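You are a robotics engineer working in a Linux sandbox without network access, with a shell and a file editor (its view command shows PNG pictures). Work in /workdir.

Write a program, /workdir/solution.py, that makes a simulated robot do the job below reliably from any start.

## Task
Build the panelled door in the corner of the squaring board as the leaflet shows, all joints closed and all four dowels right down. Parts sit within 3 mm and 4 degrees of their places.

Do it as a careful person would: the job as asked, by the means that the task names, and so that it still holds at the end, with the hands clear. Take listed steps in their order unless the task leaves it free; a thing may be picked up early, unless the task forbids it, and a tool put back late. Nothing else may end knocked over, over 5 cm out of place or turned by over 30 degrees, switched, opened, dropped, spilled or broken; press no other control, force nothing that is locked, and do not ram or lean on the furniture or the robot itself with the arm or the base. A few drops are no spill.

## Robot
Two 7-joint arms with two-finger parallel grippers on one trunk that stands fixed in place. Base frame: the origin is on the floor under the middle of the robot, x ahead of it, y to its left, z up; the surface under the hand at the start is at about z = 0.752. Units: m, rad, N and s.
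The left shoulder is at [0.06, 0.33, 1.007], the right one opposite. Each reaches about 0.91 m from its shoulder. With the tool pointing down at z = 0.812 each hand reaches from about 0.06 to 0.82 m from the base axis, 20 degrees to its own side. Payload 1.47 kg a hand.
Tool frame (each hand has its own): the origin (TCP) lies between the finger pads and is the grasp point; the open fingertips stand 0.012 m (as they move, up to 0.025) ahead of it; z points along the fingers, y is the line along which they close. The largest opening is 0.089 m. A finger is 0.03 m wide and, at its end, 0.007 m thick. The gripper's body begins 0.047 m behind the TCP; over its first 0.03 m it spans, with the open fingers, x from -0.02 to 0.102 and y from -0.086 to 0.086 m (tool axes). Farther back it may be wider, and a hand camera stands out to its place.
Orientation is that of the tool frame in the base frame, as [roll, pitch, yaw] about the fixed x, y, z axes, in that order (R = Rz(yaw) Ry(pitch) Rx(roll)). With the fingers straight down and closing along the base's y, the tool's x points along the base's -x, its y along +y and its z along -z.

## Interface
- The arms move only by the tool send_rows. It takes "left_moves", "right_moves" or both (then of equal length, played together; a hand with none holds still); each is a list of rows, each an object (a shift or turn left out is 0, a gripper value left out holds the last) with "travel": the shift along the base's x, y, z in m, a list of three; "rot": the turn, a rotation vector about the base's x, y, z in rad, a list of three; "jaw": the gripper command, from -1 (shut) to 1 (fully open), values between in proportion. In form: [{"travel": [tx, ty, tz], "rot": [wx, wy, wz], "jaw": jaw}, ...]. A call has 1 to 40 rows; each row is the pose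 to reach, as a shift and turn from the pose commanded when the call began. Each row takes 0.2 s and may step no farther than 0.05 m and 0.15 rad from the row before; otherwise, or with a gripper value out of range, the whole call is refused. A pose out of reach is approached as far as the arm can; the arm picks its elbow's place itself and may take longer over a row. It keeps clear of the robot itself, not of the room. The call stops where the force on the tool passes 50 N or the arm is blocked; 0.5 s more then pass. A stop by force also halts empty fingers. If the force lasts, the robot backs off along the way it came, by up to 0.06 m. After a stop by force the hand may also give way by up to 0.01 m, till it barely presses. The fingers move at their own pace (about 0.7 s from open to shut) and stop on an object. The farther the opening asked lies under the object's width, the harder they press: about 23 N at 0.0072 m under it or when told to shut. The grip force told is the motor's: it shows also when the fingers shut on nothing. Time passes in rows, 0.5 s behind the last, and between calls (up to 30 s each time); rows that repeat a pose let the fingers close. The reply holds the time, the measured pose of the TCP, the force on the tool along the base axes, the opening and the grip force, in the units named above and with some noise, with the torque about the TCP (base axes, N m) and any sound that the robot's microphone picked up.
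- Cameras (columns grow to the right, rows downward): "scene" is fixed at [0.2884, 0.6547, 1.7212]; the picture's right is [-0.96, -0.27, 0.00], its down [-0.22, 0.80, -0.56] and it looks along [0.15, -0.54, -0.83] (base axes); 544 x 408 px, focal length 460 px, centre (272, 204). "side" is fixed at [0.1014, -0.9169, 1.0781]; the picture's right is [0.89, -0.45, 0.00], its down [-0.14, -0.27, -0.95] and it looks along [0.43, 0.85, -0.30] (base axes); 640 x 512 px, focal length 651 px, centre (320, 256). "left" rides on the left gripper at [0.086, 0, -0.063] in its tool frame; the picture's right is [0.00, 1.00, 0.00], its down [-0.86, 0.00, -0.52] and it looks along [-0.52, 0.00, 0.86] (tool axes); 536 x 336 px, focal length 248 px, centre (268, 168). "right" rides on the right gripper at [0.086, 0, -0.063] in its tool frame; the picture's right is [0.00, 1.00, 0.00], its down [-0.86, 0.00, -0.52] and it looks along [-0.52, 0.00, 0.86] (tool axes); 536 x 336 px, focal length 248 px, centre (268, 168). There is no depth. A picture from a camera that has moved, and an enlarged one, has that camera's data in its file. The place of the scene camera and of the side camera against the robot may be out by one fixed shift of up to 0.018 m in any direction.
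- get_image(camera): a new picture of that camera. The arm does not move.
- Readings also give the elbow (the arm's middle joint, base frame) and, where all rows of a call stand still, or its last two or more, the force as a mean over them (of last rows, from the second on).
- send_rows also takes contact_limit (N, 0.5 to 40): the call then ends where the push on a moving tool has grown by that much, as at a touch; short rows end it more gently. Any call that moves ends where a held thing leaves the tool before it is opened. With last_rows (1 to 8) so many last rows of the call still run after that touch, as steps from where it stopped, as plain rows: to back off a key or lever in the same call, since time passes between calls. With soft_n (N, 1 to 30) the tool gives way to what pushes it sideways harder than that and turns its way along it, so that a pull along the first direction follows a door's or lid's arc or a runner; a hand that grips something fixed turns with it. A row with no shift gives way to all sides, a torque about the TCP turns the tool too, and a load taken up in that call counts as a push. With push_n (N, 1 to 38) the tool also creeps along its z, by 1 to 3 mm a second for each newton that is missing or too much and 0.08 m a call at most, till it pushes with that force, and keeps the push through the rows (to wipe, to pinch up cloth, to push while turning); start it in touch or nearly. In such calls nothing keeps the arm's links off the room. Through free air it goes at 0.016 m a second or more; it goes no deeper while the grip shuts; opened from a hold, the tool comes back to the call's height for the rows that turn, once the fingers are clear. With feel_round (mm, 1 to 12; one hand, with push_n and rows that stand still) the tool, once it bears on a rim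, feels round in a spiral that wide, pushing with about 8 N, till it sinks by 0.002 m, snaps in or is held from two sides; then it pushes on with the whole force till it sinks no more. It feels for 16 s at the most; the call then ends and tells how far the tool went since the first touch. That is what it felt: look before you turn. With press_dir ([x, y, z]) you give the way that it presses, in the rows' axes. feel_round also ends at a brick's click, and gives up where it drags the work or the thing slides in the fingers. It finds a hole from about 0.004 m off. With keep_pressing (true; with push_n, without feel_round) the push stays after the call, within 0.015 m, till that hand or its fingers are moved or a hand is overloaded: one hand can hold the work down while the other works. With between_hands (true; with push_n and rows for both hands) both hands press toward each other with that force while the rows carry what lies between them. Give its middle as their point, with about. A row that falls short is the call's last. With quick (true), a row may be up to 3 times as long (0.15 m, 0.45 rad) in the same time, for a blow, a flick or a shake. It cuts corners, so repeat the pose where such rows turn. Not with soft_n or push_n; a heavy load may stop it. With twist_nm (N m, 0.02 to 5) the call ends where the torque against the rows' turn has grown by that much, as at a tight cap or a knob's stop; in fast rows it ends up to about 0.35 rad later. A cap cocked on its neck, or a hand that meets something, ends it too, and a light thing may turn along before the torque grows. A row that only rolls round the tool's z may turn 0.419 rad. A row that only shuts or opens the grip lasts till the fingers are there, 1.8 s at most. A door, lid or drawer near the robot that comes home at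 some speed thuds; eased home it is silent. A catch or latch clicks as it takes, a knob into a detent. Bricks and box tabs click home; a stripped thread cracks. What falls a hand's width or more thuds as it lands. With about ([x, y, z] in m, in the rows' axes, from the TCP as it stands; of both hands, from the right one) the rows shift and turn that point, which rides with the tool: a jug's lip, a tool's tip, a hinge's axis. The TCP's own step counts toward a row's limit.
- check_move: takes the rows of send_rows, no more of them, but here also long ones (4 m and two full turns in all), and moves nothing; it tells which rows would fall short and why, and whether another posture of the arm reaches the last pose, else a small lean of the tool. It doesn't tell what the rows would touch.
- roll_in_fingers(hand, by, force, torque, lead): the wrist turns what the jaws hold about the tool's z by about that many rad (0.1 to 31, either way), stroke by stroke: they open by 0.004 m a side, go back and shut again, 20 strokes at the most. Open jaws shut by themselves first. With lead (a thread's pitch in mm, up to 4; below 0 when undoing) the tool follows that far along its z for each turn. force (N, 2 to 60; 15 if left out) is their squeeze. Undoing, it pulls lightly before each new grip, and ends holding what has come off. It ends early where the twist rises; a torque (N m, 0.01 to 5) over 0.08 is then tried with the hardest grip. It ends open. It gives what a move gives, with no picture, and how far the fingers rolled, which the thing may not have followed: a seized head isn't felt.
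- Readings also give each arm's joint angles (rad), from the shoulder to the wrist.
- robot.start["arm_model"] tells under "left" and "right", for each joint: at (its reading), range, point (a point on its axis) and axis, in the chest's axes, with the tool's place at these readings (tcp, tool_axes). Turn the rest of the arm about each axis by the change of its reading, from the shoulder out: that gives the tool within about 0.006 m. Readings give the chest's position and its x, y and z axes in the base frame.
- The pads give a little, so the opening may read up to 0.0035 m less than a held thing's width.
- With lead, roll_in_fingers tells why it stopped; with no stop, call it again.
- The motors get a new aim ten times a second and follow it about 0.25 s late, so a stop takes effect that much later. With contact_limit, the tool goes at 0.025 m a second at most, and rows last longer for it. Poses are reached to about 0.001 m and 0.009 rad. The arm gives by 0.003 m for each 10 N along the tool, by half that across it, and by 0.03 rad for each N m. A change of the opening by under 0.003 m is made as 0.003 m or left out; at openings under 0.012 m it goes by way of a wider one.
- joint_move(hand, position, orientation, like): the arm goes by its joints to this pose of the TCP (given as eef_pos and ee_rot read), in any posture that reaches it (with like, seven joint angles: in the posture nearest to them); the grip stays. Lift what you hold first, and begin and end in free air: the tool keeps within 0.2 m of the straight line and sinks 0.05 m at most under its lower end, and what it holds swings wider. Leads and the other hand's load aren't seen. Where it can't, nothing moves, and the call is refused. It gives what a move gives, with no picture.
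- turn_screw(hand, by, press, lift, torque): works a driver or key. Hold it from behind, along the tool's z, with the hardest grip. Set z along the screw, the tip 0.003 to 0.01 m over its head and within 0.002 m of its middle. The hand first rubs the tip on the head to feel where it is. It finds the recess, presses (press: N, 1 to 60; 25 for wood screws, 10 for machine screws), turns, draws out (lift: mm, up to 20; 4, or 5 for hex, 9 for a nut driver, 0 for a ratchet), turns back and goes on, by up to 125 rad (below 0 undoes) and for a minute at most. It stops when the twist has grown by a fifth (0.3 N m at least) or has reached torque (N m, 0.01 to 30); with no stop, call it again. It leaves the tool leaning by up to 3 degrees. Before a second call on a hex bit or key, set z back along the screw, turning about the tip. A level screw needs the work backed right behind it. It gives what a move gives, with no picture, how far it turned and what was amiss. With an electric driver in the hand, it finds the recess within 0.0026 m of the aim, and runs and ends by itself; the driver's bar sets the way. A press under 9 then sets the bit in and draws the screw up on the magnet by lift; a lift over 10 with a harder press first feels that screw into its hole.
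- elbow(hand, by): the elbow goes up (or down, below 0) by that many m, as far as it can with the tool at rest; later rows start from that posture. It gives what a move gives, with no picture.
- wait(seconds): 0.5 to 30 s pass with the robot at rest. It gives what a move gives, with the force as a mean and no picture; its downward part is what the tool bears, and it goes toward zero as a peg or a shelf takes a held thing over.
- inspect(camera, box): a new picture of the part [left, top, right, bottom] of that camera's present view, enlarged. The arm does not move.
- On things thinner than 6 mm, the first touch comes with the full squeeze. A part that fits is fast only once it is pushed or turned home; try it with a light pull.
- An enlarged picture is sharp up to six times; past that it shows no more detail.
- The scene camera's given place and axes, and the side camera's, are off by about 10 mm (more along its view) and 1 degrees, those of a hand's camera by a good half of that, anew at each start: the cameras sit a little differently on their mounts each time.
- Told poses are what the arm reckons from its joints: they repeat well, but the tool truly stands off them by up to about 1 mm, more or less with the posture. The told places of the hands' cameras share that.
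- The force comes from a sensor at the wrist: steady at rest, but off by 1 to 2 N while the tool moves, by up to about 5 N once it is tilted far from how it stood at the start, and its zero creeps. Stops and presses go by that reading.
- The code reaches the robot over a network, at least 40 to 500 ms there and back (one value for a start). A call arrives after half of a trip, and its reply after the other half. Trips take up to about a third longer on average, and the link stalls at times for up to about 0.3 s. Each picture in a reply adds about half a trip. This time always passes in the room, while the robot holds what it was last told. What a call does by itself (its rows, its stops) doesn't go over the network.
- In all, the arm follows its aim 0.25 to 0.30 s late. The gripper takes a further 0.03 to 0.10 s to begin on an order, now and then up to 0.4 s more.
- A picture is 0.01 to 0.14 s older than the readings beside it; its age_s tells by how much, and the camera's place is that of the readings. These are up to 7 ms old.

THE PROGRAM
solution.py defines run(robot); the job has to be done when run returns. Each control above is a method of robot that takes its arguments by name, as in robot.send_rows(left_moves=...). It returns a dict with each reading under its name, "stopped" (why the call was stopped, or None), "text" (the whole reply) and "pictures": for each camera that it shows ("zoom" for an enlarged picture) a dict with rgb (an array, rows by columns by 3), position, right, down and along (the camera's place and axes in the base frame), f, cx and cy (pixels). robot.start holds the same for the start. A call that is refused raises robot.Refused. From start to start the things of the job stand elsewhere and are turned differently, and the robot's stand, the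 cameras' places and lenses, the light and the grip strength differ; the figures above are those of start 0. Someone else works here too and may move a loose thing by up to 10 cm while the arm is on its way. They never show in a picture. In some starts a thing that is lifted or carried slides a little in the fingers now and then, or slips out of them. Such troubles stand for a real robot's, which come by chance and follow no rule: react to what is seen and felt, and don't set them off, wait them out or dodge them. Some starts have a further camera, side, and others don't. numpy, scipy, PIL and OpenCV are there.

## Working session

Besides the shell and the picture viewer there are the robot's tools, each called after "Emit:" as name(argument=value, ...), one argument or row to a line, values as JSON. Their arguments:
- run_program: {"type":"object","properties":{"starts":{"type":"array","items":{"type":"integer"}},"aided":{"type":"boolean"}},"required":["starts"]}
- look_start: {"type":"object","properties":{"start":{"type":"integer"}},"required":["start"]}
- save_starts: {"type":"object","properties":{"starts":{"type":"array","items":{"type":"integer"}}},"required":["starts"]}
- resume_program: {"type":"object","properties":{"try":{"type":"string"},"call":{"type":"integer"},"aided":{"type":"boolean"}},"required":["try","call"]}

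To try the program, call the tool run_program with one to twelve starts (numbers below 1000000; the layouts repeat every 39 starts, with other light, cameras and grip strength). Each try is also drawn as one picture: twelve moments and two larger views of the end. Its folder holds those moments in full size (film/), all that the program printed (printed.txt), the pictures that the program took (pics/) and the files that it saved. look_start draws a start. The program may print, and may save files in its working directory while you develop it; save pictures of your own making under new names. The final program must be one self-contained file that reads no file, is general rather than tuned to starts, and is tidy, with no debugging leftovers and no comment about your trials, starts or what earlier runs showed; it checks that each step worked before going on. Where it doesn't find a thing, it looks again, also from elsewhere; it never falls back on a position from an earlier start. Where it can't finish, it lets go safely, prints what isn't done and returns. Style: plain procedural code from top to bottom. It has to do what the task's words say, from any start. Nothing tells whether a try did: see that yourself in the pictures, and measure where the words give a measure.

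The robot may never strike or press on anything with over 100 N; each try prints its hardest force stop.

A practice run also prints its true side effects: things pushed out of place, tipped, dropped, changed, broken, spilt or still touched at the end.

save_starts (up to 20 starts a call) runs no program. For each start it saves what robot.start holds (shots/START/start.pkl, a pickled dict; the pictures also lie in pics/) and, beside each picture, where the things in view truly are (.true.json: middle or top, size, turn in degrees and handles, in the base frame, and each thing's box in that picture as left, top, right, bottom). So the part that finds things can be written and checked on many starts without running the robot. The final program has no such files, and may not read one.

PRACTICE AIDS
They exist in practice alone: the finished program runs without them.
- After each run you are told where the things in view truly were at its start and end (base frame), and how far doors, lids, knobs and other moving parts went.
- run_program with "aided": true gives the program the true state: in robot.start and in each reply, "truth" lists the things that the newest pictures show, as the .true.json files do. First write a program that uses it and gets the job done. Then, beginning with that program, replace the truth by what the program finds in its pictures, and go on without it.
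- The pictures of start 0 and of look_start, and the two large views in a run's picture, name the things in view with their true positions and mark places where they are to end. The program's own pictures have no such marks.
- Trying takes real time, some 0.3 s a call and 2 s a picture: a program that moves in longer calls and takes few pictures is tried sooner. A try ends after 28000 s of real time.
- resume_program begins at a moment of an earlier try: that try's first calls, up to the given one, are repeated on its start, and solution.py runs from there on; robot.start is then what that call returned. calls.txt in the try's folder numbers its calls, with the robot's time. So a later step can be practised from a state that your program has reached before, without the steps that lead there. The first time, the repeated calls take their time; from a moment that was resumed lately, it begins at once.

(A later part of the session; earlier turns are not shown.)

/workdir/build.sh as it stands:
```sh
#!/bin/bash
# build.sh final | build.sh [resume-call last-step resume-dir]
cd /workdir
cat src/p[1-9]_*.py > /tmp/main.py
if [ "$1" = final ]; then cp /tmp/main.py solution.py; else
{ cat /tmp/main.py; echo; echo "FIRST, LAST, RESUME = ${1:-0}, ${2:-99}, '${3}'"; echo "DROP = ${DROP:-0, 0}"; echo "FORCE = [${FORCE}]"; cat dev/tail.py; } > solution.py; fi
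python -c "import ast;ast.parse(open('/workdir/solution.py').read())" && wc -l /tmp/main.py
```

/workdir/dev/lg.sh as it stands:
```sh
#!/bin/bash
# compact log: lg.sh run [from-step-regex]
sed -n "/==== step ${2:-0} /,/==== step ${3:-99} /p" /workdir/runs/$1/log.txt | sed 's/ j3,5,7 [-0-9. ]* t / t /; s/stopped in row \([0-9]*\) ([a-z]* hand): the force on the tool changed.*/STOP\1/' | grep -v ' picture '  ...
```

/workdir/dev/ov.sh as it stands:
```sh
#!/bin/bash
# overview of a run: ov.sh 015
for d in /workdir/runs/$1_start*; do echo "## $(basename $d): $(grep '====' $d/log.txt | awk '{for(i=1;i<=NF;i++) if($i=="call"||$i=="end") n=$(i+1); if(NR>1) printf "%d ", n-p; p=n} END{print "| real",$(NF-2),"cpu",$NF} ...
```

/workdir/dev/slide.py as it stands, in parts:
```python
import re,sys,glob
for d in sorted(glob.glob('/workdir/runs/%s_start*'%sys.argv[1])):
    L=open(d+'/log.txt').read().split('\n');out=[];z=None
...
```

Emit:
run_program(
  starts=[49,50,51,52,53,54,55,56,57,58,11,16],
  aided=true,
)

```text
start 49: the program ran to its end; ended at 1047 s after 689 calls; force stops 0; side effects: none; picture: runs/026_start49/film.png
truly, at the start (base frame, m): door stile middle [0.495, 0.058, 0.75], turned 2.0 degrees; end rail middle [0.42, 0.22, 0.75], turned -90.0 degrees; short muntin middle [0.681, -0.421, 0.75], turned 101.0 degrees; raised panel middle [0.551, -0.45, 0.75], turned -178.0 degrees; raised panel middle [0.392, -0.392, 0.75], turned 117.0 degrees; door stile middle [0.522, 0.136, 0.75], turned 175.0 degrees; end rail middle [0.459, 0.358, 0.75], turned 136.0 degrees; short muntin middle [0.534, -0.366, 0.75], turned 16.0 degrees; raised panel middle [0.503, -0.642, 0.75], turned -116.0 degrees; raised panel middle [0.375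, -0.558, 0.75], turned -17.0 degrees; lock rail middle [0.71, -0.55, 0.75], turned 90.0 degrees; walnut dowel middle [0.653, 0.292, 0.771], turned -122.0 degrees; walnut dowel middle [0.69, 0.268, 0.771], turned -122.0 degrees; walnut dowel middle [0.629, 0.255, 0.771], turned -122.0 degrees; walnut dowel middle [0.667, 0.231, 0.771], turned -122.0 degrees
truly, at the end (base frame, m): door stile middle [0.465, -0.149, 0.762], turned 90.0 degrees; end rail middle [0.546, -0.025, 0.762], turned -90.0 degrees; short muntin middle [0.546, -0.212, 0.762], turned -90.0 degrees; raised panel middle [0.583, -0.212, 0.762], turned -90.0 degrees; raised panel middle [0.583, -0.087, 0.762], turned -90.0 degrees; door stile middle [0.626, -0.15, 0.762], turned -90.0 degrees; end rail middle [0.545, -0.274, 0.762], turned 90.0 degrees; short muntin middle [0.545, -0.087, 0.762], turned 90.0 degrees; raised panel middle [0.508, -0.212, 0.762], turned 90.0 degrees; raised panel middle [0.507, -0.087, 0.762], turned 90.0 degrees; lock rail middle [0.545, -0.149, 0.762], turned 90.0 degrees; walnut dowel middle [0.621, -0.275, 0.777], turned -151.0 degrees; walnut dowel middle [0.621, -0.025, 0.777], turned -178.0 degrees; walnut dowel middle [0.47, -0.024, 0.777], turned 180.0 degrees; walnut dowel middle [0.47, -0.274, 0.777], turned -149.0 degrees

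start 50: the program ran to its end; ended at 1269 s after 764 calls; force stops 0; side effects: none; picture: runs/026_start50/film.png
truly, at the start (base frame, m): door stile middle [0.585, 0.197, 0.75], turned 21.0 degrees; end rail middle [0.506, 0.328, 0.75], turned -89.0 degrees; short muntin middle [0.652, -0.285, 0.75], turned -99.0 degrees; raised panel middle [0.582, -0.278, 0.75], turned -90.0 degrees; raised panel middle [0.465, -0.267, 0.75], turned 2.0 degrees; door stile middle [0.64, 0.502, 0.75], turned 9.0 degrees; end rail middle [0.549, 0.396, 0.75], turned -97.0 degrees; short muntin middle [0.711, -0.496, 0.75], turned 61.0 degrees; raised panel middle [0.558, -0.423, 0.75], turned -90.0 degrees; raised panel middle [0.459, -0.404, 0.75], turned 5.0 degrees; lock rail middle [0.766, -0.323, 0.75], turned 177.0 degrees; walnut dowel middle [0.686, 0.397, 0.771], turned -98.0 degrees; walnut dowel middle [0.729, 0.392, 0.771], turned -98.0 degrees; walnut dowel middle [0.68, 0.354, 0.771], turned -98.0 degrees; walnut dowel middle [0.723, 0.348, 0.771], turned -98.0 degrees
truly, at the end (base frame, m): door stile middle [0.726, -0.05, 0.762], turned -90.0 degrees; end rail middle [0.645, 0.075, 0.762], turned -90.0 degrees; short muntin middle [0.646, 0.013, 0.762], turned -90.0 degrees; raised panel middle [0.684, -0.112, 0.762], turned -90.0 degrees; raised panel middle [0.684, 0.013, 0.762], turned 90.0 degrees; door stile middle [0.565, -0.049, 0.762], turned 90.0 degrees; end rail middle [0.645, -0.174, 0.762], turned 90.0 degrees; short muntin middle [0.646, -0.112, 0.762], turned 90.0 degrees; raised panel middle [0.608, -0.112, 0.762], turned 90.0 degrees; raised panel middle [0.608, 0.012, 0.762], turned 90.0 degrees; lock rail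 middle [0.645, -0.049, 0.762], turned 90.0 degrees; walnut dowel middle [0.57, 0.075, 0.777], turned -119.0 degrees; walnut dowel middle [0.721, 0.075, 0.777], turned -116.0 degrees; walnut dowel middle [0.57, -0.174, 0.777], turned -148.0 degrees; walnut dowel middle [0.721, -0.175, 0.777], turned 150.0 degrees

start 51: the program ran to its end; ended at 1249 s after 809 calls; force stops 0; side effects: none; picture: runs/026_start51/film.png
truly, at the start (base frame, m): door stile middle [0.52, 0.106, 0.75], turned -2.0 degrees; end rail middle [0.436, 0.344, 0.75], turned 88.0 degrees; short muntin middle [0.749, -0.387, 0.75], turned 7.0 degrees; raised panel middle [0.467, -0.331, 0.75], turned -84.0 degrees; raised panel middle [0.372, -0.33, 0.75], turned -80.0 degrees; door stile middle [0.479, 0.192, 0.75], turned -2.0 degrees; end rail middle [0.749, 0.259, 0.75], turned -1.0 degrees; short muntin middle [0.517, -0.599, 0.75], turned 42.0 degrees; raised panel middle [0.378, -0.448, 0.75], turned -176.0 degrees; raised panel middle [0.38, -0.566, 0.75], turned -107.0 degrees; lock rail middle [0.578, -0.423, 0.75], turned 17.0 degrees; walnut dowel middle [0.571, 0.343, 0.771], turned -85.0 degrees; walnut dowel middle [0.615, 0.347, 0.771], turned -85.0 degrees; walnut dowel middle [0.575, 0.299, 0.771], turned -85.0 degrees; walnut dowel middle [0.619, 0.303, 0.771], turned -85.0 degrees; peg holder middle [0.595, 0.323, 0.752], turned -85.0 degrees
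truly, at the end (base frame, m): door stile middle [0.465, -0.099, 0.762], turned 90.0 degrees; end rail middle [0.546, 0.025, 0.762], turned -90.0 degrees; short muntin middle [0.547, -0.037, 0.762], turned 90.0 degrees; raised panel middle [0.584, -0.162, 0.762], turned 90.0 degrees; raised panel middle [0.584, -0.037, 0.762], turned 90.0 degrees; door stile middle [0.626, -0.1, 0.762], turned -90.0 degrees; end rail middle [0.545, -0.224, 0.762], turned 90.0 degrees; short muntin middle [0.547, -0.162, 0.762], turned 90.0 degrees; raised panel middle [0.509, -0.038, 0.762], turned -90.0 degrees; raised panel middle [0.509, -0.162, 0.762], turned 90.0 degrees; lock rail middle [0.545, -0.1, 0.762], turned 90.0 degrees; walnut dowel middle [0.469, 0.025, 0.777], turned -123.0 degrees; walnut dowel middle [0.621, 0.025, 0.777], turned -117.0 degrees; walnut dowel middle [0.47, -0.225, 0.777], turned -150.0 degrees; walnut dowel middle [0.621, -0.225, 0.777], turned -120.0 degrees; peg holder middle [0.593, 0.323, 0.752], turned -84.0 degrees

start 52: the program ran to its end; ended at 1239 s after 720 calls; force stops 0; side effects: none; picture: runs/026_start52/film.png
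truly, at the start (base frame, m): door stile middle [0.639, 0.226, 0.75], turned -4.0 degrees; end rail middle [0.535, 0.364, 0.75], turned -90.0 degrees; short muntin middle [0.644, -0.231, 0.75], turned -88.0 degrees; raised panel middle [0.57, -0.225, 0.75], turned -83.0 degrees; raised panel middle [0.473, -0.289, 0.75], turned -105.0 degrees; door stile middle [0.608, 0.304, 0.75], turned 0.0 degrees; end rail middle [0.525, 0.522, 0.75], turned 180.0 degrees; short muntin middle [0.848, -0.306, 0.75], turned 55.0 degrees; raised panel middle [0.622, -0.383, 0.75], turned -93.0 degrees; raised panel middle [0.543, -0.506, 0.75], turned 161.0 degrees; lock rail middle [0.706, -0.262, 0.75], turned 6.0 degrees; walnut dowel middle [0.718, 0.41, 0.771], turned -87.0 degrees; walnut dowel middle [0.762, 0.412, 0.771], turned -87.0 degrees; walnut dowel middle [0.72, 0.366, 0.771], turned -87.0 degrees; walnut dowel middle [0.764, 0.368, 0.771], turned -87.0 degrees; peg holder middle [0.741, 0.389, 0.752], turned -87.0 degrees
truly, at the end (base frame, m): door stile middle [0.726, 0.0, 0.762], turned -90.0 degrees; end rail middle [0.645, -0.124, 0.762], turned 90.0 degrees; short muntin middle [0.646, 0.063, 0.762], turned -90.0 degrees; raised panel middle [0.683, 0.063, 0.762], turned -90.0 degrees; raised panel middle [0.684, -0.062, 0.762], turned -90.0 degrees; door stile middle [0.565, 0.001, 0.762], turned 90.0 degrees; end rail middle [0.646, 0.125, 0.762], turned -90.0 degrees; short muntin middle [0.646, -0.062, 0.762], turned 90.0 degrees; raised panel middle [0.608, 0.062, 0.762], turned 90.0 degrees; raised panel middle [0.607, -0.062, 0.762], turned -90.0 degrees; lock rail middle [0.645, 0.001, 0.762], turned -90.0 degrees; walnut dowel middle [0.569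, 0.126, 0.777], turned -92.0 degrees; walnut dowel middle [0.721, 0.126, 0.777], turned -118.0 degrees; walnut dowel middle [0.57, -0.125, 0.777], turned -119.0 degrees; walnut dowel middle [0.721, -0.125, 0.777], turned -119.0 degrees

start 53: the program ran to its end; ended at 1179 s after 713 calls; force stops 0; side effects: none; picture: runs/026_start53/film.png
truly, at the start (base frame, m): door stile middle [0.635, 0.164, 0.75], turned -6.0 degrees; end rail middle [0.519, 0.326, 0.75], turned -91.0 degrees; short muntin middle [0.643, -0.299, 0.75], turned -84.0 degrees; raised panel middle [0.559, -0.328, 0.75], turned -96.0 degrees; raised panel middle [0.472, -0.288, 0.75], turned 94.0 degrees; door stile middle [0.649, 0.238, 0.75], turned -179.0 degrees; end rail middle [0.486, 0.496, 0.75], turned -34.0 degrees; short muntin middle [0.642, -0.431, 0.75], turned -90.0 degrees; raised panel middle [0.541, -0.469, 0.75], turned -75.0 degrees; raised panel middle [0.442, -0.496, 0.75], turned -73.0 degrees; lock rail middle [0.716, -0.379, 0.75], turned -173.0 degrees; walnut dowel middle [0.705, 0.381, 0.771], turned -75.0 degrees; walnut dowel middle [0.748, 0.392, 0.771], turned -75.0 degrees; walnut dowel middle [0.716, 0.338, 0.771], turned -75.0 degrees; walnut dowel middle [0.759, 0.35, 0.771], turned -75.0 degrees
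truly, at the end (base frame, m): door stile middle [0.726, -0.05, 0.762], turned -90.0 degrees; end rail middle [0.645, 0.075, 0.762], turned -90.0 degrees; short muntin middle [0.647, 0.013, 0.762], turned 90.0 degrees; raised panel middle [0.684, -0.112, 0.762], turned -90.0 degrees; raised panel middle [0.684, 0.012, 0.762], turned 90.0 degrees; door stile middle [0.565, -0.049, 0.762], turned 90.0 degrees; end rail middle [0.645, -0.174, 0.762], turned 90.0 degrees; short muntin middle [0.647, -0.112, 0.762], turned 90.0 degrees; raised panel middle [0.609, 0.012, 0.762], turned 90.0 degrees; raised panel middle [0.609, -0.112, 0.762], turned 90.0 degrees; lock rail middle [0.645, -0.05, 0.762], turned -90.0 degrees; walnut dowel middle [0.569, 0.076, 0.777], turned -116.0 degrees; walnut dowel middle [0.721, 0.075, 0.777], turned -117.0 degrees; walnut dowel middle [0.569, -0.174, 0.777], turned -115.0 degrees; walnut dowel middle [0.721, -0.175, 0.777], turned -117.0 degrees

start 54: the program ran to its end; ended at 1114 s after 752 calls; force stops 0; side effects: none; picture: runs/026_start54/film.png
truly, at the start (base frame, m): door stile middle [0.672, 0.331, 0.75], turned -2.0 degrees; end rail middle [0.492, 0.16, 0.75], turned -87.0 degrees; short muntin middle [0.681, -0.454, 0.75], turned 144.0 degrees; raised panel middle [0.528, -0.433, 0.75], turned -81.0 degrees; raised panel middle [0.43, -0.442, 0.75], turned 93.0 degrees; door stile middle [0.547, 0.08, 0.75], turned 175.0 degrees; end rail middle [0.512, 0.255, 0.75], turned -96.0 degrees; short muntin middle [0.709, -0.598, 0.75], turned -139.0 degrees; raised panel middle [0.555, -0.62, 0.75], turned -79.0 degrees; raised panel middle [0.449, -0.569, 0.75], turned -55.0 degrees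; lock rail middle [0.826, -0.436, 0.75], turned 154.0 degrees; walnut dowel middle [0.654, 0.249, 0.771], turned -73.0 degrees; walnut dowel middle [0.697, 0.262, 0.771], turned -73.0 degrees; walnut dowel middle [0.667, 0.207, 0.771], turned -73.0 degrees; walnut dowel middle [0.709, 0.22, 0.771], turned -73.0 degrees; peg holder middle [0.682, 0.234, 0.752], turned -73.0 degrees
truly, at the end (base frame, m): door stile middle [0.515, -0.199, 0.762], turned 90.0 degrees; end rail middle [0.595, -0.075, 0.762], turned -90.0 degrees; short muntin middle [0.597, -0.137, 0.762], turned -90.0 degrees; raised panel middle [0.634, -0.137, 0.762], turned 90.0 degrees; raised panel middle [0.634, -0.262, 0.762], turned -90.0 degrees; door stile middle [0.676, -0.2, 0.762], turned -90.0 degrees; end rail middle [0.595, -0.324, 0.762], turned 90.0 degrees; short muntin middle [0.597, -0.262, 0.762], turned -90.0 degrees; raised panel middle [0.559, -0.262, 0.762], turned 89.0 degrees; raised panel middle [0.559, -0.138, 0.762], turned 90.0 degrees; lock rail middle [0.595, -0.2, 0.762], turned 90.0 degrees; walnut dowel middle [0.671, -0.325, 0.777], turned -81.0 degrees; walnut dowel middle [0.671, -0.075, 0.777], turned -119.0 degrees; walnut dowel middle [0.519, -0.325, 0.777], turned -150.0 degrees; walnut dowel middle [0.519, -0.075, 0.777], turned -90.0 degrees

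start 55: the program ran to its end; ended at 1279 s after 796 calls; force stops 0; side effects: none; picture: runs/026_start55/film.png
truly, at the start (base frame, m): door stile middle [0.608, 0.235, 0.75], turned 1.0 degrees; end rail middle [0.546, 0.39, 0.75], turned -98.0 degrees; short muntin middle [0.705, -0.264, 0.75], turned -32.0 degrees; raised panel middle [0.555, -0.248, 0.75], turned -91.0 degrees; raised panel middle [0.474, -0.25, 0.75], turned -95.0 degrees; door stile middle [0.59, 0.303, 0.75], turned -2.0 degrees; end rail middle [0.571, 0.492, 0.75], turned 92.0 degrees; short muntin middle [0.663, -0.434, 0.75], turned -2.0 degrees; raised panel middle [0.56, -0.42, 0.75], turned 84.0 degrees; raised panel middle [0.47, -0.39, 0.75], turned -87.0 degrees; lock rail middle [0.831, -0.379, 0.75], turned 76.0 degrees; walnut dowel middle [0.677, 0.416, 0.771], turned -92.0 degrees; walnut dowel middle [0.721, 0.414, 0.771], turned -92.0 degrees; walnut dowel middle [0.676, 0.372, 0.771], turned -92.0 degrees; walnut dowel middle [0.72, 0.37, 0.771], turned -92.0 degrees
truly, at the end (base frame, m): door stile middle [0.726, 0.0, 0.762], turned -90.0 degrees; end rail middle [0.646, 0.125, 0.762], turned -90.0 degrees; short muntin middle [0.647, 0.063, 0.762], turned 90.0 degrees; raised panel middle [0.684, -0.062, 0.762], turned -90.0 degrees; raised panel middle [0.684, 0.062, 0.762], turned -90.0 degrees; door stile middle [0.565, 0.001, 0.762], turned 90.0 degrees; end rail middle [0.645, -0.124, 0.762], turned 90.0 degrees; short muntin middle [0.647, -0.062, 0.762], turned 90.0 degrees; raised panel middle [0.609, -0.062, 0.762], turned -90.0 degrees; raised panel middle [0.608, 0.062, 0.762], turned 90.0 degrees; lock rail middle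 [0.645, 0.001, 0.762], turned 90.0 degrees; walnut dowel middle [0.57, 0.125, 0.777], turned -120.0 degrees; walnut dowel middle [0.722, 0.125, 0.777], turned -116.0 degrees; walnut dowel middle [0.57, -0.125, 0.777], turned -119.0 degrees; walnut dowel middle [0.721, -0.125, 0.777], turned -120.0 degrees

start 56: the program ran to its end; ended at 1034 s after 684 calls; force stops 0; side effects: none; picture: runs/026_start56/film.png
truly, at the start (base frame, m): door stile middle [0.526, 0.068, 0.75], turned 6.0 degrees; end rail middle [0.512, 0.212, 0.75], turned -92.0 degrees; short muntin middle [0.626, -0.387, 0.75], turned -105.0 degrees; raised panel middle [0.532, -0.403, 0.75], turned -86.0 degrees; raised panel middle [0.403, -0.359, 0.75], turned -48.0 degrees; door stile middle [0.567, 0.148, 0.75], turned 0.0 degrees; end rail middle [0.475, 0.369, 0.75], turned -69.0 degrees; short muntin middle [0.631, -0.51, 0.75], turned -69.0 degrees; raised panel middle [0.527, -0.52, 0.75], turned -90.0 degrees; raised panel middle [0.442, -0.53, 0.75], turned 80.0 degrees; lock rail middle [0.734, -0.486, 0.75], turned -157.0 degrees; walnut dowel middle [0.727, 0.272, 0.771], turned -116.0 degrees; walnut dowel middle [0.766, 0.253, 0.771], turned -116.0 degrees; walnut dowel middle [0.708, 0.232, 0.771], turned -116.0 degrees; walnut dowel middle [0.747, 0.213, 0.771], turned -116.0 degrees; peg holder middle [0.737, 0.243, 0.752], turned -116.0 degrees
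truly, at the end (base frame, m): door stile middle [0.676, -0.15, 0.762], turned -90.0 degrees; end rail middle [0.595, -0.025, 0.762], turned -90.0 degrees; short muntin middle [0.596, -0.087, 0.762], turned -90.0 degrees; raised panel middle [0.634, -0.212, 0.762], turned 90.0 degrees; raised panel middle [0.634, -0.088, 0.762], turned 90.0 degrees; door stile middle [0.515, -0.149, 0.762], turned 90.0 degrees; end rail middle [0.595, -0.274, 0.762], turned 90.0 degrees; short muntin middle [0.596, -0.212, 0.762], turned 90.0 degrees; raised panel middle [0.558, -0.212, 0.762], turned 90.0 degrees; raised panel middle [0.558, -0.088, 0.762], turned -90.0 degrees; lock rail middle [0.595, -0.15, 0.762], turned -90.0 degrees; walnut dowel middle [0.52, -0.025, 0.777], turned -117.0 degrees; walnut dowel middle [0.671, -0.025, 0.777], turned -118.0 degrees; walnut dowel middle [0.671, -0.275, 0.777], turned -180.0 degrees; walnut dowel middle [0.519, -0.275, 0.777], turned -153.0 degrees

start 57: the program ran to its end; ended at 1211 s after 714 calls; force stops 0; side effects: none; picture: runs/026_start57/film.png
truly, at the start (base frame, m): door stile middle [0.511, 0.266, 0.75], turned 2.0 degrees; end rail middle [0.529, 0.408, 0.75], turned -89.0 degrees; short muntin middle [0.649, -0.158, 0.75], turned 159.0 degrees; raised panel middle [0.531, -0.202, 0.75], turned -97.0 degrees; raised panel middle [0.436, -0.178, 0.75], turned -84.0 degrees; door stile middle [0.56, 0.337, 0.75], turned -1.0 degrees; end rail middle [0.522, 0.494, 0.75], turned -95.0 degrees; short muntin middle [0.597, -0.363, 0.75], turned -91.0 degrees; raised panel middle [0.499, -0.424, 0.75], turned -92.0 degrees; raised panel middle [0.409, -0.311, 0.75], turned -70.0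 degrees; lock rail middle [0.706, -0.3, 0.75], turned 161.0 degrees; walnut dowel middle [0.687, 0.502, 0.771], turned -93.0 degrees; walnut dowel middle [0.731, 0.5, 0.771], turned -93.0 degrees; walnut dowel middle [0.685, 0.458, 0.771], turned -93.0 degrees; walnut dowel middle [0.729, 0.456, 0.771], turned -93.0 degrees; peg holder middle [0.708, 0.479, 0.752], turned -93.0 degrees
truly, at the end (base frame, m): door stile middle [0.676, 0.05, 0.762], turned -90.0 degrees; end rail middle [0.595, 0.175, 0.762], turned -90.0 degrees; short muntin middle [0.596, 0.113, 0.762], turned -90.0 degrees; raised panel middle [0.634, -0.012, 0.762], turned -90.0 degrees; raised panel middle [0.634, 0.113, 0.762], turned -90.0 degrees; door stile middle [0.515, 0.05, 0.762], turned 90.0 degrees; end rail middle [0.595, -0.074, 0.762], turned 90.0 degrees; short muntin middle [0.595, -0.012, 0.762], turned 90.0 degrees; raised panel middle [0.558, -0.012, 0.762], turned 89.0 degrees; raised panel middle [0.558, 0.113, 0.762], turned 90.0 degrees; lock rail middle [0.595, 0.051, 0.762], turned 90.0 degrees; walnut dowel middle [0.519, 0.176, 0.777], turned -120.0 degrees; walnut dowel middle [0.671, 0.175, 0.777], turned -91.0 degrees; walnut dowel middle [0.519, -0.075, 0.777], turned -118.0 degrees; walnut dowel middle [0.671, -0.075, 0.777], turned -117.0 degrees

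start 58: the program ran to its end; ended at 1384 s after 809 calls; force stops 0; side effects: none; picture: runs/026_start58/film.png
truly, at the start (base frame, m): door stile middle [0.436, 0.22, 0.75], turned -4.0 degrees; end rail middle [0.428, 0.406, 0.75], turned -95.0 degrees; short muntin middle [0.572, -0.248, 0.75], turned -69.0 degrees; raised panel middle [0.364, -0.24, 0.75], turned -86.0 degrees; raised panel middle [0.304, -0.342, 0.75], turned 171.0 degrees; door stile middle [0.485, 0.301, 0.75], turned -1.0 degrees; end rail middle [0.452, 0.504, 0.75], turned 95.0 degrees; short muntin middle [0.488, -0.352, 0.75], turned 5.0 degrees; raised panel middle [0.514, -0.445, 0.75], turned -174.0 degrees; raised panel middle [0.379, -0.481, 0.75], turned -50.0 degrees; lock rail middle [0.711, -0.392, 0.75], turned 98.0 degrees; walnut dowel middle [0.592, 0.415, 0.771], turned -78.0 degrees; walnut dowel middle [0.634, 0.424, 0.771], turned -78.0 degrees; walnut dowel middle [0.601, 0.372, 0.771], turned -78.0 degrees; walnut dowel middle [0.644, 0.381, 0.771], turned -78.0 degrees; peg holder middle [0.618, 0.398, 0.752], turned -78.0 degrees
truly, at the end (base frame, m): door stile middle [0.576, 0.0, 0.762], turned -90.0 degrees; end rail middle [0.496, 0.125, 0.762], turned -90.0 degrees; short muntin middle [0.495, 0.063, 0.762], turned 90.0 degrees; raised panel middle [0.533, 0.063, 0.762], turned -90.0 degrees; raised panel middle [0.533, -0.062, 0.762], turned -90.0 degrees; door stile middle [0.415, 0.0, 0.762], turned 90.0 degrees; end rail middle [0.495, -0.124, 0.762], turned 90.0 degrees; short muntin middle [0.494, -0.062, 0.762], turned 90.0 degrees; raised panel middle [0.457, 0.063, 0.762], turned -90.0 degrees; raised panel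 middle [0.457, -0.062, 0.762], turned 90.0 degrees; lock rail middle [0.495, 0.0, 0.762], turned 90.0 degrees; walnut dowel middle [0.42, 0.126, 0.777], turned -118.0 degrees; walnut dowel middle [0.571, 0.125, 0.777], turned -110.0 degrees; walnut dowel middle [0.419, -0.124, 0.777], turned -152.0 degrees; walnut dowel middle [0.571, -0.125, 0.777], turned -117.0 degrees; peg holder middle [0.616, 0.398, 0.752], turned -78.0 degrees

start 11: the program ran to its end; ended at 1089 s after 711 calls; force stops 0; side effects: none; picture: runs/026_start11/film.png
truly, at the start (base frame, m): door stile middle [0.585, 0.197, 0.75], turned 21.0 degrees; end rail middle [0.506, 0.328, 0.75], turned -89.0 degrees; short muntin middle [0.652, -0.285, 0.75], turned -99.0 degrees; raised panel middle [0.582, -0.278, 0.75], turned -90.0 degrees; raised panel middle [0.465, -0.267, 0.75], turned 2.0 degrees; door stile middle [0.64, 0.501, 0.75], turned 9.0 degrees; end rail middle [0.549, 0.396, 0.75], turned -97.0 degrees; short muntin middle [0.711, -0.496, 0.75], turned 61.0 degrees; raised panel middle [0.558, -0.423, 0.75], turned -90.0 degrees; raised panel middle [0.459, -0.404, 0.75], turned 5.0 degrees; lock rail middle [0.766, -0.323, 0.75], turned 177.0 degrees; walnut dowel middle [0.686, 0.397, 0.771], turned -98.0 degrees; walnut dowel middle [0.729, 0.392, 0.771], turned -98.0 degrees; walnut dowel middle [0.68, 0.354, 0.771], turned -98.0 degrees; walnut dowel middle [0.723, 0.348, 0.771], turned -98.0 degrees; peg holder middle [0.705, 0.373, 0.752], turned -98.0 degrees
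truly, at the end (base frame, m): door stile middle [0.726, -0.05, 0.762], turned -90.0 degrees; end rail middle [0.646, 0.075, 0.762], turned -90.0 degrees; short muntin middle [0.646, 0.013, 0.762], turned -90.0 degrees; raised panel middle [0.684, -0.112, 0.762], turned -90.0 degrees; raised panel middle [0.684, 0.012, 0.762], turned 90.0 degrees; door stile middle [0.565, -0.049, 0.762], turned 90.0 degrees; end rail middle [0.645, -0.174, 0.762], turned 90.0 degrees; short muntin middle [0.647, -0.112, 0.762], turned 90.0 degrees; raised panel middle [0.608, -0.112, 0.762], turned 90.0 degrees; raised panel middle [0.608, 0.012, 0.762], turned 90.0 degrees; lock rail middle [0.645, -0.049, 0.762], turned 90.0 degrees; walnut dowel middle [0.569, 0.076, 0.777], turned -117.0 degrees; walnut dowel middle [0.721, 0.075, 0.777], turned -117.0 degrees; walnut dowel middle [0.569, -0.174, 0.777], turned -117.0 degrees; walnut dowel middle [0.721, -0.175, 0.777], turned -117.0 degrees

start 16: the program ran to its end; ended at 1406 s after 735 calls; force stops 0; side effects: none; picture: runs/026_start16/film.png
truly, at the start (base frame, m): door stile middle [0.608, 0.235, 0.75], turned 1.0 degrees; end rail middle [0.546, 0.39, 0.75], turned -98.0 degrees; short muntin middle [0.705, -0.264, 0.75], turned -32.0 degrees; raised panel middle [0.555, -0.248, 0.75], turned -91.0 degrees; raised panel middle [0.474, -0.25, 0.75], turned -95.0 degrees; door stile middle [0.59, 0.303, 0.75], turned -2.0 degrees; end rail middle [0.571, 0.492, 0.75], turned 92.0 degrees; short muntin middle [0.663, -0.434, 0.75], turned -2.0 degrees; raised panel middle [0.56, -0.42, 0.75], turned 84.0 degrees; raised panel middle [0.47, -0.39, 0.75], turned -87.0 degrees; lock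 rail middle [0.831, -0.379, 0.75], turned 76.0 degrees; walnut dowel middle [0.677, 0.416, 0.771], turned -92.0 degrees; walnut dowel middle [0.721, 0.414, 0.771], turned -92.0 degrees; walnut dowel middle [0.676, 0.372, 0.771], turned -92.0 degrees; walnut dowel middle [0.72, 0.37, 0.771], turned -92.0 degrees
truly, at the end (base frame, m): door stile middle [0.726, 0.0, 0.762], turned -90.0 degrees; end rail middle [0.646, 0.125, 0.762], turned -90.0 degrees; short muntin middle [0.646, 0.063, 0.762], turned 90.0 degrees; raised panel middle [0.684, -0.062, 0.762], turned -90.0 degrees; raised panel middle [0.684, 0.063, 0.762], turned -90.0 degrees; door stile middle [0.565, 0.001, 0.762], turned 90.0 degrees; end rail middle [0.645, -0.124, 0.762], turned 90.0 degrees; short muntin middle [0.646, -0.062, 0.762], turned 90.0 degrees; raised panel middle [0.607, -0.062, 0.762], turned -90.0 degrees; raised panel middle [0.608, 0.062, 0.762], turned 90.0 degrees; lock rail middle [0.645, 0.001, 0.762], turned 90.0 degrees; walnut dowel middle [0.57, 0.126, 0.777], turned -119.0 degrees; walnut dowel middle [0.721, 0.125, 0.777], turned -117.0 degrees; walnut dowel middle [0.57, -0.124, 0.777], turned -118.0 degrees; walnut dowel middle [0.721, -0.125, 0.777], turned -114.0 degrees
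```

```bash
cd /workdir; dev/ov.sh 026 130 10; grep -h '^review' runs/026_start*/log.txt | tr ' ' '\n' | grep -E '^[a-z][0-9]' | python -c "
import sys,collections
d=collections.defaultdict(list)
for l in sys.stdin: d[l[0]].append(float(l[1:]))
for k,v in d.items(): print(k,len(v),sorted(v)[:10])"; grep -c "NOT SET" runs/026_start*/log.txt | tr '\n' ' '
```

```text
## 026_start11: 60 65 45 45 32 39 39 45 45 39 39 62 75 20 18 16 25 | real 1837 cpu 90
 s1 #71 l 18 L B(164.8 -25.6 67.6 167.7) F [-0.2, 0.5, 0.1] w 0.0308 0.1 t 125.6 stopped in row 6 (left hand): the held thing left
 s1 confirm False stile B(163.4 -27.3 -12.0 169.6) moved 2.1 [0.2 0.27 0.24] 0.54 truth-est(-0.2 17.9 0.0 11 tilt 0)
 s1 <find_again ('B(161.1 -45.4 -12.0 -179.2)', 'tilt 0', 'truth-est(0.8 -0.5 0.0 0 tilt 0)')
## 026_start16: 60 83 45 41 35 39 39 46 46 40 40 62 76 21 19 16 25 | real 2192 cpu 106
 s1 confirm False stile (607.7 235.8 740.0 2.3) moved 2.1 [0.15 0. 0.17] 0.38 truth-est(-14.9 67.9 0.0 -4 tilt 0)
 s1 <find_again ('(692.4 212.3 740.0 -1.1)', 'tilt 0', 'truth-est(0.6 1.7 0.0 0 tilt 0)')
 s1 <take False
 s1 #90 l 15 L B(109.5 76.5 69.4 134.4) F [0.3, 0.5, 0.1] w 0.0307 0.0 t 194.4 stopped in row 8 (left hand): the held thing left t
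 s1 confirm False stile B(130.7 54.6 0.0 133.9) moved 0.6 [0.11 0.16 0.23] 0.41 truth-est(-5.8 51.7 13.0 27 tilt 0)
 s1 <find_again ('B(97.5 15.5 13.2 160.9)', 'tilt 1', 'truth-est(-0.3 0.9 -0.2 0 tilt 0)')
## 026_start49: 59 42 45 45 32 39 39 46 47 41 40 56 75 21 18 16 25 | real 1736 cpu 79
## 026_start50: 60 41 74 45 56 39 39 45 45 39 63 62 75 20 18 16 25 | real 2045 cpu 95
 s2 confirm False end rail (499.2 329.3 740.0 -1.7) moved 6.4 [0.1 0.13 0.21] 0.36 truth-est(27.8 -68.5 0.0 43 tilt 0)
 s2 <find_again ('(524.9 259.6 740.0 40.8)', 'tilt 0', 'truth-est(0.3 0.2 0.0 0 tilt 0)')
 s2 <take False
 s4 #231 r 15 L (767.3 -323.7 798.1 86.9) F [-0.1, 0.5, -0.1] w 0.0316 0.1 t 406.5 stopped in row 1 (right hand): the held thing l
 s4 <find_again ('(770.9 -324.0 740.0 80.2)', 'tilt 0', 'truth-est(1.0 0.0 0.0 180 tilt 0)')
 s10 #494 r 28 L (558.1 -422.9 789.4 -90.4) F [0.2, 0.6, -0.3] w 0.0488 0.1 t 811.7 stopped in row 1 (right hand): the held thing 
 s10 confirm False panel (557.5 -423.8 740.0 89.5) moved 1.1 [0.46 0.82 nan] 1.72 truth-est(1.7 7.5 0.0 -180 tilt 0)
 s10 <find_again ('(550.3 -423.7 740.0 89.7)', 'tilt 0', 'truth-est(1.7 0.3 0.0 -180 tilt 0)')
## 026_start51: 59 40 46 48 32 40 39 48 47 39 40 57 75 20 132 19 25 | real 2084 cpu 118
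 s14 <press_down False
## 026_start52: 60 40 69 41 35 39 39 45 46 40 40 63 76 21 19 16 29 | real 1982 cpu 83
 s2 #122 l 16 L (524.4 524.2 795.5 -90.0) F [-0.1, 0.2, 0.4] w 0.0308 0.0 t 238.1 stopped in row 1 (left hand): the held thing lef
 s2 <find_again ('(527.2 524.5 740.0 -91.6)', 'tilt 0', 'truth-est(1.5 1.9 0.0 -0 tilt 0)')
## 026_start53: 59 41 45 47 32 39 39 46 46 40 40 63 75 40 18 16 25 | real 1945 cpu 79
## 026_start54: 59 43 44 44 72 39 39 46 45 40 63 61 79 17 18 16 24 | real 1919 cpu 101
 s4 confirm False lock rail (826.4 -439.0 740.0 66.8) moved 4.6 [0.05 0.03 nan] 0.14 truth-est(37.3 -41.3 0.0 167 tilt 0)
 s4 <find_again ('(879.9 -419.7 740.0 54.3)', 'tilt 0', 'truth-est(-1.5 -0.0 0.0 180 tilt 0)')
 s4 <take False
 s4 <find_again ('(817.6 -448.2 740.0 55.0)', 'tilt 0', 'truth-est(-0.9 0.0 0.0 180 tilt 0)')
 s10 #483 r 26 L (500.7 -518.2 790.9 -48.3) F [-0.6, -0.1, -0.2] w 0.0489 0.0 t 715.9 stopped in row 6 (right hand): the held thin
 s10 confirm False panel (502.8 -516.5 740.0 130.2) moved 2.7 [0.07 0.19 nan] 0.34 truth-est(-91.2 7.4 0.0 154 tilt 0)
 s10 <find_again ('(556.8 -590.2 740.0 104.3)', 'tilt 0', 'truth-est(-0.6 1.0 0.0 180 tilt 0)')
## 026_start55: 59 40 45 73 58 39 39 92 46 40 40 62 76 21 19 16 29 | real 2114 cpu 111
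 s3 #164 l 25 L B(190.1 -27.2 70.3 -179.3) F [0.6, 0.3, 0.0] w 0.0308 0.1 t 305.8 stopped in row 16 (left hand): the held thing le
 s3 confirm False end rail B(188.4 -26.8 -12.0 1.6) moved 1.8 [0.21 0.08 0.36] 0.57 truth-est(12.7 -52.6 0.0 -0 tilt 0)
 s3 <find_again ('(547.9 225.2 740.0 1.2)', 'tilt 0', 'truth-est(-1.9 -0.1 0.0 180 tilt 0)')
 s4 #231 r 20 L (740.9 -301.8 821.5 -11.9) F [0.7, 0.1, 0.0] w 0.0305 0.1 t 408.5 stopped in row 5 (right hand): the held thing le
 s4 confirm False lock rail (749.9 -302.1 740.0 169.3) moved 1.7 [0.07 0.1 nan] 0.19 truth-est(-69.2 36.7 0.0 -2 tilt 0)
 s4 <find_again ('(812.0 -351.7 740.0 166.6)', 'tilt 0', 'truth-est(1.2 -0.4 0.0 0 tilt 0)')
 s7 #363 r 1 L (707.2 -263.9 793.3 -31.6) F [0.3, -0.1, -0.2] w 0.0213 0.0 t 610.5 stopped in row 1 (right hand): the held thing l
 s7 <find_again ('(705.5 -261.9 740.0 153.8)', 'tilt 0', 'truth-est(1.4 0.7 0.0 -180 tilt 0)')
 s7 <find_again ('(704.2 -266.7 740.0 152.6)', 'tilt 0', 'truth-est(0.9 0.8 0.0 -180 tilt 0)')
## 026_start56: 59 41 46 45 32 40 39 45 45 39 39 56 79 17 18 16 25 | real 1743 cpu 80
## 026_start57: 60 61 45 41 35 39 39 46 46 40 40 59 78 27 17 16 23 | real 1979 cpu 88
 s1 confirm False stile (505.9 266.3 740.0 5.1) moved 5.5 [0.19 0.21 0. ] 0.46 truth-est(56.8 -17.4 0.0 -4 tilt 0)
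 s1 <find_again ('(563.6 255.0 740.0 0.7)', 'tilt 0', 'truth-est(0.4 -1.0 0.0 0 tilt 0)')
 s1 <take False
## 026_start58: 131 41 45 42 35 40 40 46 45 41 41 59 78 17 66 16 23 | real 2297 cpu 198
 s14 confirm False holder (618.0 397.1 740.0 11.7) moved 1.2 [1. 0.52 nan] 0.73 truth-est(-0.8 1.1 0.0 -90 tilt 0)
 s14 <find_again ('(616.2 396.9 740.0 11.7)', 'tilt 0', 'truth-est(1.0 1.0 0.0 -90 tilt 0)')
 s14 <take_dowel False
 s14 #728 l 1 L (590.0 413.8 838.5 11.7) F [-0.4, -0.3, -0.8] w 0.0 17.1 t 1241.0 stopped in row 1 (left hand): the held thing lef
s 144 [0.5, 0.5, 0.5, 0.69, 0.75, 0.81, 0.81, 0.81, 0.87, 0.88]
e 228 [0.35, 0.39, 0.43, 0.68, 0.83, 0.89, 0.92, 0.95, 0.95, 0.95]
l 96 [0.84, 1.0, 1.0, 1.0, 1.0, 1.0, 1.0, 1.0, 1.0, 1.0]
p 216 [0.59, 0.59, 0.59, 0.59, 0.59, 0.65, 0.65, 0.67, 0.71, 0.71]
m 108 [0.84, 0.97, 0.97, 0.97, 0.97, 0.97, 0.97, 1.0, 1.0, 1.0]
runs/026_start11/log.txt:0 runs/026_start16/log.txt:0 runs/026_start49/log.txt:0 runs/026_start50/log.txt:0 runs/026_start51/log.txt:0 runs/026_start52/log.txt:0 runs/026_start53/log.txt:0 runs/026_start54/log.txt:0 runs/026_start55/log.txt:0 runs/026_start56/log.txt:0 runs/026_start57/log.txt:0 runs/026_start58/log.txt:0 
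```

```bash
cd /workdir && dev/lg.sh 026_start51 14 15 | grep -vE " J | [0-9]+ L [B(]" | cut -c1-170 | head -50; echo; dev/lg.sh 026_start58 0 1 | tail -20 | cut -c1-120;  dev/lg.sh 026_start58 14 15 | grep -vE " J | [0-9]+ L [B(]" | cut -c1-170 | head -30; dev/lg.sh 026_start53 13 14 | grep -vE " J | [0-9]+ L [B(]" | cut -c1-170 | head -30
```

```text
==== step 14 the near left dowel after call 633 real 1623 cpu 78
>take_dowel left dowel cost 0.7 shift 0 z 57.1 ypr [-90.   0.   0.] open 26 from (571.6 342.7 746.0 94.9) to B(177.0 20.0 6.0 -120.0)
 confirm True holder (594.7 322.6 740.0 94.7) moved 0.7 [0.83 1.    nan] 0.88 truth-est(0.4 0.7 0.0 -180 tilt 0)
 #641 l 1 L5 (571.0 342.5 801.9 4.5) F [0.3, -0.1, -0.6] w 0.0264 0.0 t 963.4 
<take_dowel True
>drop_in 
 #646 l 7 L5 B(176.3 20.4 75.9 149.9) F [0.2, 0.1, -0.8] w 0.0099 27.9 t 972.2 STOP6
 #648 l 5 L5 B(174.6 21.1 76.1 149.9) F [0.1, 0.0, -0.4] w 0.0099 27.7 t 974.6 STOP4
 #650 l 5 L5 B(179.9 18.1 76.0 149.8) F [0.5, 0.0, -0.3] w 0.0099 27.9 t 976.9 STOP3
 #652 l 5 L5 B(175.1 18.1 75.9 150.3) F [-0.1, 0.1, -0.2] w 0.0099 27.2 t 979.2 STOP3
 #654 l 5 L5 B(178.6 22.3 69.1 149.8) F [0.8, 0.3, 0.3] w 0.0099 28.3 t 982.0 STOP5
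>press_down 
 #659 l 10 L6 B(175.9 20.6 86.1 149.9) F [0.3, 0.1, 0.7] w 0.0 22.9 t 988.9 STOP8
<press_down False
>find_dowel B(177.0 20.0 0.0 -120.0) [0.47  0.025]
>push ('B(101.0 290.0 0.0 -90.0)', array([0.018, 0.07 , 0.004, 0.01 ]))
 #689 r 2 L4 B(101.2 322.2 28.8 -90.1) F [-1.2, 0.6, 0.8] w 0.07 0.0 t 1036.7 
 #690 r 6 L8 B(100.5 303.7 29.0 -90.0) F [-0.6, -3.6, 0.8] w 0.07 0.1 t 1038.6 
<push short -1.0
>push ('B(202.0 145.0 0.0 180.0)', array([0.016, 0.07 ]))
 #695 r 2 L4 B(232.5 145.1 21.9 -179.9) F [-0.9, 0.4, 0.8] w 0.07 0.1 t 1047.2 
 #696 r 5 L8 B(217.7 144.9 21.1 -179.9) F [-1.8, 0.7, 1.1] w 0.07 0.2 t 1049.2 STOP5
<push short 1.0
<find_dowel B(177.0 20.0 25.0 -179.9) mid [0.4703 0.0251 0.777 ] axis [0. 0. 1.] truth-est [-1.3 -0.1  0. ] yaw -123.0 tilt 0
>press_down 
 #764 r 10 L6 B(176.4 19.5 74.7 -135.0) F [-1.3, 0.3, 1.3] w 0.0 22.6 t 1174.8 STOP10
<press_down True
==== step 15 the far left dowel after call 765 real 1976 cpu 115

board [0.5958 0.1449] 180 [0.88 1.    nan] 0.0
leaflet [ 0.7364 -0.019 ] 3 [0.92 1.    nan] 0.0
stile [0.4347 0.2195] -4 [1.   0.92 0.97] 0.69
stile [0.4838 0.3003] -1 [0.99 0.93 0.96] 0.69
end rail [0.4518 0.5029] 5 [1.   0.93 0.96] 0.72
end rail [0.4271 0.405 ] 175 [0.99 0.88 0.95] 0.69
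lock rail [ 0.7096 -0.3913] 8 [0.85 0.81  nan] 0.33
holder [0.6169 0.3971] 12 [0.96 0.95  nan] 0.67
muntin [ 0.5703 -0.2484] 111 [0.92 0.99  nan] 0.47
muntin [ 0.4872 -0.3517] 5 [0.88 0.93  nan] 0.44
panel [ 0.3625 -0.2404] 94 [0.84 0.9   nan] 0.51
panel [ 0.5125 -0.4448] 6 [0.96 0.92  nan] 0.49
panel [ 0.3024 -0.3418] 170 [0.88 0.87  nan] 0.46
panel [ 0.3779 -0.4806] 130 [0.8  0.92  nan] 0.42
dowel [0.6001 0.3709] 12 0 0.0
dowel [0.5906 0.4139] 12 0 0.0
dowel [0.6431 0.3804] 12 0 0.0
dowel [0.6336 0.4233] 12 0 0.0
offset [-1.1 -0.7]
==== step 1 the first stile after call 134 real 585 cpu 158
==== step 14 the near left dowel after call 704 real 2034 cpu 190
>take_dowel left dowel cost 0.0 shift 0 z 57.1 ypr [0. 0. 0.] open 26 from (590.8 413.8 746.0 11.9) to B(177.0 20.0 6.0 150.0)
 confirm False holder (618.0 397.1 740.0 11.7) moved 1.2 [1.   0.52  nan] 0.73 truth-est(-0.8 1.1 0.0 -90 tilt 0)
 >find_again ('left', 'holder', '(616.9 396.8 740.0 11.9)')
  confirm True holder (616.2 396.9 740.0 11.7) moved 0.6 [ 1.  1. nan] 2.92 truth-est(1.0 1.0 0.0 -90 tilt 0)
 <find_again ('(616.2 396.9 740.0 11.7)', 'tilt 0', 'truth-est(1.0 1.0 0.0 -90 tilt 0)')
<take_dowel False
>take_dowel left dowel cost 0.0 shift 0 z 57.1 ypr [0. 0. 0.] open 26 from (590.2 413.9 746.0 11.7) to B(177.0 20.0 6.0 150.0)
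 confirm True holder (616.4 396.8 740.0 11.7) moved 0.2 [ 1.  1. nan] 0.95 truth-est(0.8 1.1 0.0 -90 tilt 0)
 #726 l 1 L5 (590.3 413.5 802.2 11.7) F [-0.2, -0.5, -0.6] w 0.0256 0.0 t 1238.5 
<take_dowel True
>drop_in 
 >find_dowel (589.9 413.8 740.0 11.7) [0.59  0.414]
 <find_dowel (590.4 413.9 771.0 0.0) mid [0.5904 0.4139 0.771 ] axis [0. 0. 1.] truth-est [0.6 1.1 0. ] yaw -69.0 tilt 0
>take_dowel left dowel cost 0.0 shift 0 z 57.1 ypr [0. 0. 0.] open 26 from (590.4 413.9 746.0 11.7) to B(177.0 20.0 6.0 150.0)
 confirm True holder (615.8 396.8 740.0 12.0) moved 0.6 [ 1.  1. nan] 0.95 truth-est(1.4 0.9 0.0 -90 tilt 0)
 #760 l 1 L5 (589.6 413.3 802.5 11.9) F [-0.7, -0.2, -0.5] w 0.0256 0.1 t 1294.3 
<take_dowel True
>drop_in 
 #765 l 7 L5 B(176.8 20.2 63.5 149.6) F [-0.8, -0.9, -0.2] w 0.01 20.6 t 1304.0 
>press_down 
 #769 l 10 L6 B(175.8 20.9 74.0 149.6) F [-0.2, -0.5, 0.3] w 0.0 17.0 t 1310.7 STOP10
<press_down True
==== step 15 the far left dowel after call 770 real 2189 cpu 195
==== step 13 the far right dowel after call 614 real 1684 cpu 74
>take_dowel left dowel cost 0.4 shift 0 z 56.7 ypr [-90. -10.   0.] open 26 from (760.1 348.5 746.0 104.6) to B(25.0 20.0 6.0 -120.0)
 confirm True holder (733.5 364.1 740.0 104.3) moved 0.2 [ 1.  1. nan] 0.95 truth-est(1.2 1.2 0.0 180 tilt 0)
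 #620 l 1 L5 (755.8 347.0 802.4 14.5) F [-0.5, -0.1, 0.0] w 0.0261 0.1 t 1014.5 
<take_dowel True
>drop_in 
 #625 l 8 L5 B(28.9 18.3 62.3 150.0) F [-0.2, -0.7, -0.3] w 0.0101 27.7 t 1025.2 
>take_dowel right dowel cost 1.6 shift -6 z 55.5 ypr [-45. -20.   0.] open 26 from B(25.0 20.0 0.0 -120.0) to B(25.0 270.0 6.0 -120.0)
 #636 r 1 L5 B(32.8 22.5 55.7 -165.1) F [-0.5, 0.4, -0.4] w 0.0257 0.0 t 1045.2 
<take_dowel True
>drop_in 
 #641 r 7 L5 B(33.2 272.0 71.2 -164.5) F [0.0, 0.3, -0.4] w 0.0101 27.9 t 1053.8 STOP7
 #643 r 4 L5 B(29.9 271.7 74.8 -165.2) F [-0.5, 0.3, 0.0] w 0.0101 27.4 t 1056.5 STOP4
 #645 r 5 L5 B(36.8 273.1 74.4 -165.2) F [0.0, 0.4, -0.1] w 0.0101 28.0 t 1059.3 STOP4
 #647 r 5 L5 B(33.9 269.7 74.5 -165.2) F [0.1, 0.3, 0.2] w 0.0101 28.3 t 1062.1 STOP4
 #649 r 5 L5 B(32.8 274.7 60.9 -164.7) F [-0.3, 0.1, -0.5] w 0.0101 28.0 t 1065.2 
>press_down 
 #653 r 10 L6 B(24.5 269.4 74.4 -164.7) F [-0.2, 0.3, 0.0] w 0.0 22.5 t 1072.5 STOP10
<press_down True
==== step 14 the near left dowel after call 654 real 1792 cpu 75
```

```bash
cd /workdir && cat dev/door.py; python dev/door.py 026_start51 500 | head -30; dev/lg.sh 026_start51 11 14 | grep -E "push|L5|L6|take_dowel l|take_dowel r" | cut -c1-150
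```

```text
# true door state (board frame, mm) at pictures: door.py run [from-call]
exec(open('/workdir/dev/sh.py').read().split("if __name__")[0])
S=load(sys.argv[1]);last=None
for n,s in S.items():
    if n<int(sys.argv[2]): continue
    state['things']=s['things']
    row=[]
    for q in s['truth']:
        if q['name'] in('door stile','end rail'):
            u,v=board_place(frame(*q['centre']))
            if -.02<u<.3 and -.02<v<.3: row.append('%s(%.0f %.0f %s)'%(q['name'][-5:-3],u*1e3,v*1e3,q['yaw']))
    row=sorted(row)
    if row!=last and len(row)>=4: print(n,*row);last=row
505  r(102 20 -90.0)  r(102 269 90.0) st(21 145 -90.0) st(239 146 90.0)
515  r(102 20 -90.0)  r(102 269 90.0) st(21 145 -90.0) st(214 144 90.0)
534  r(101 20 -90.0)  r(102 269 90.0) st(182 145 90.0) st(21 145 -90.0)
617  r(102 20 -90.0)  r(102 270 90.0) st(183 146 90.0) st(21 145 -90.0)
664  r(102 20 -90.0)  r(102 270 91.0) st(184 146 91.0) st(21 145 -90.0)
705  r(101 20 -90.0)  r(102 269 90.0) st(182 145 90.0) st(21 145 -90.0)
772  r(101 20 -90.0)  r(102 269 90.0) st(182 144 90.0) st(21 145 -90.0)
 #487 r 1 L5 (459.5 106.8 771.9 -2.0) F [-1.0, 0.5, 0.3] w 0.0537 0.1 t 732.7 
>push ('B(101.0 290.0 0.0 -90.0)', array([0.018, 0.07 , 0.004, 0.01 ]))
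<push short -1.2
 #507 r 1 L5 B(238.1 117.3 27.4 -90.2) F [-0.9, 0.3, 0.4] w 0.0543 0.0 t 762.4 
>push ('B(202.0 145.4 0.0 180.0)', array([0.0401, 0.07  , 0.003 ]))
<push short 1.0
>push ('B(101.0 290.0 0.0 -90.0)', array([0.018, 0.07 , 0.004, 0.01 ]))
<push short -1.0
>push ('B(202.0 145.4 0.0 180.0)', array([0.009, 0.07 , 0.003]))
<push short 0.8
>take_dowel left dowel cost 0.0 shift 0 z 57.1 ypr [-90.   0.   0.] open 26 from (575.7 298.6 746.0 95.2) to B(177.0 270.0 6.0 -150.0)
 #603 l 1 L5 (574.9 298.6 802.8 5.1) F [0.3, 0.0, -0.5] w 0.0264 0.0 t 896.1 
 #608 l 8 L5 B(176.8 269.4 63.2 119.8) F [0.3, 0.0, -0.5] w 0.0099 27.1 t 906.3 
 #612 l 10 L6 B(176.7 270.0 74.6 119.8) F [0.2, -0.2, -0.5] w 0.0 22.1 t 912.4 STOP10
>take_dowel left dowel cost 0.9 shift 0 z 55.5 ypr [-90. -20.   0.] open 26 from (619.2 302.6 746.0 95.3) to B(25.0 270.0 6.0 -120.0)
 #619 l 1 L5 (610.8 302.2 801.5 5.0) F [0.3, 0.0, -0.4] w 0.0255 0.2 t 923.5 
 #624 l 7 L5 B(32.4 265.2 60.8 150.1) F [0.1, -0.3, -0.7] w 0.0099 28.0 t 933.9 
 #632 r 10 L6 B(24.7 270.7 74.6 -165.0) F [-1.4, 0.6, 1.2] w 0.0 22.8 t 951.0 STOP10
```

```bash
cd /workdir && cp /tmp/main.py dev/v026.py && DROP="0.25, 0.5" ./build.sh
cat > dev/ok.py <<'E'
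# judge runs from the last truth in shots (aided runs only): ok.py 026
import glob,sys,pickle,numpy as np
for d in sorted(glob.glob('/workdir/runs/%s_start*'%sys.argv[1])):
    print(d.split('/')[-1],open(d+'/printed.txt').read()[:200].replace('\n',' | '))
E
```

```text
1554 /tmp/main.py
```

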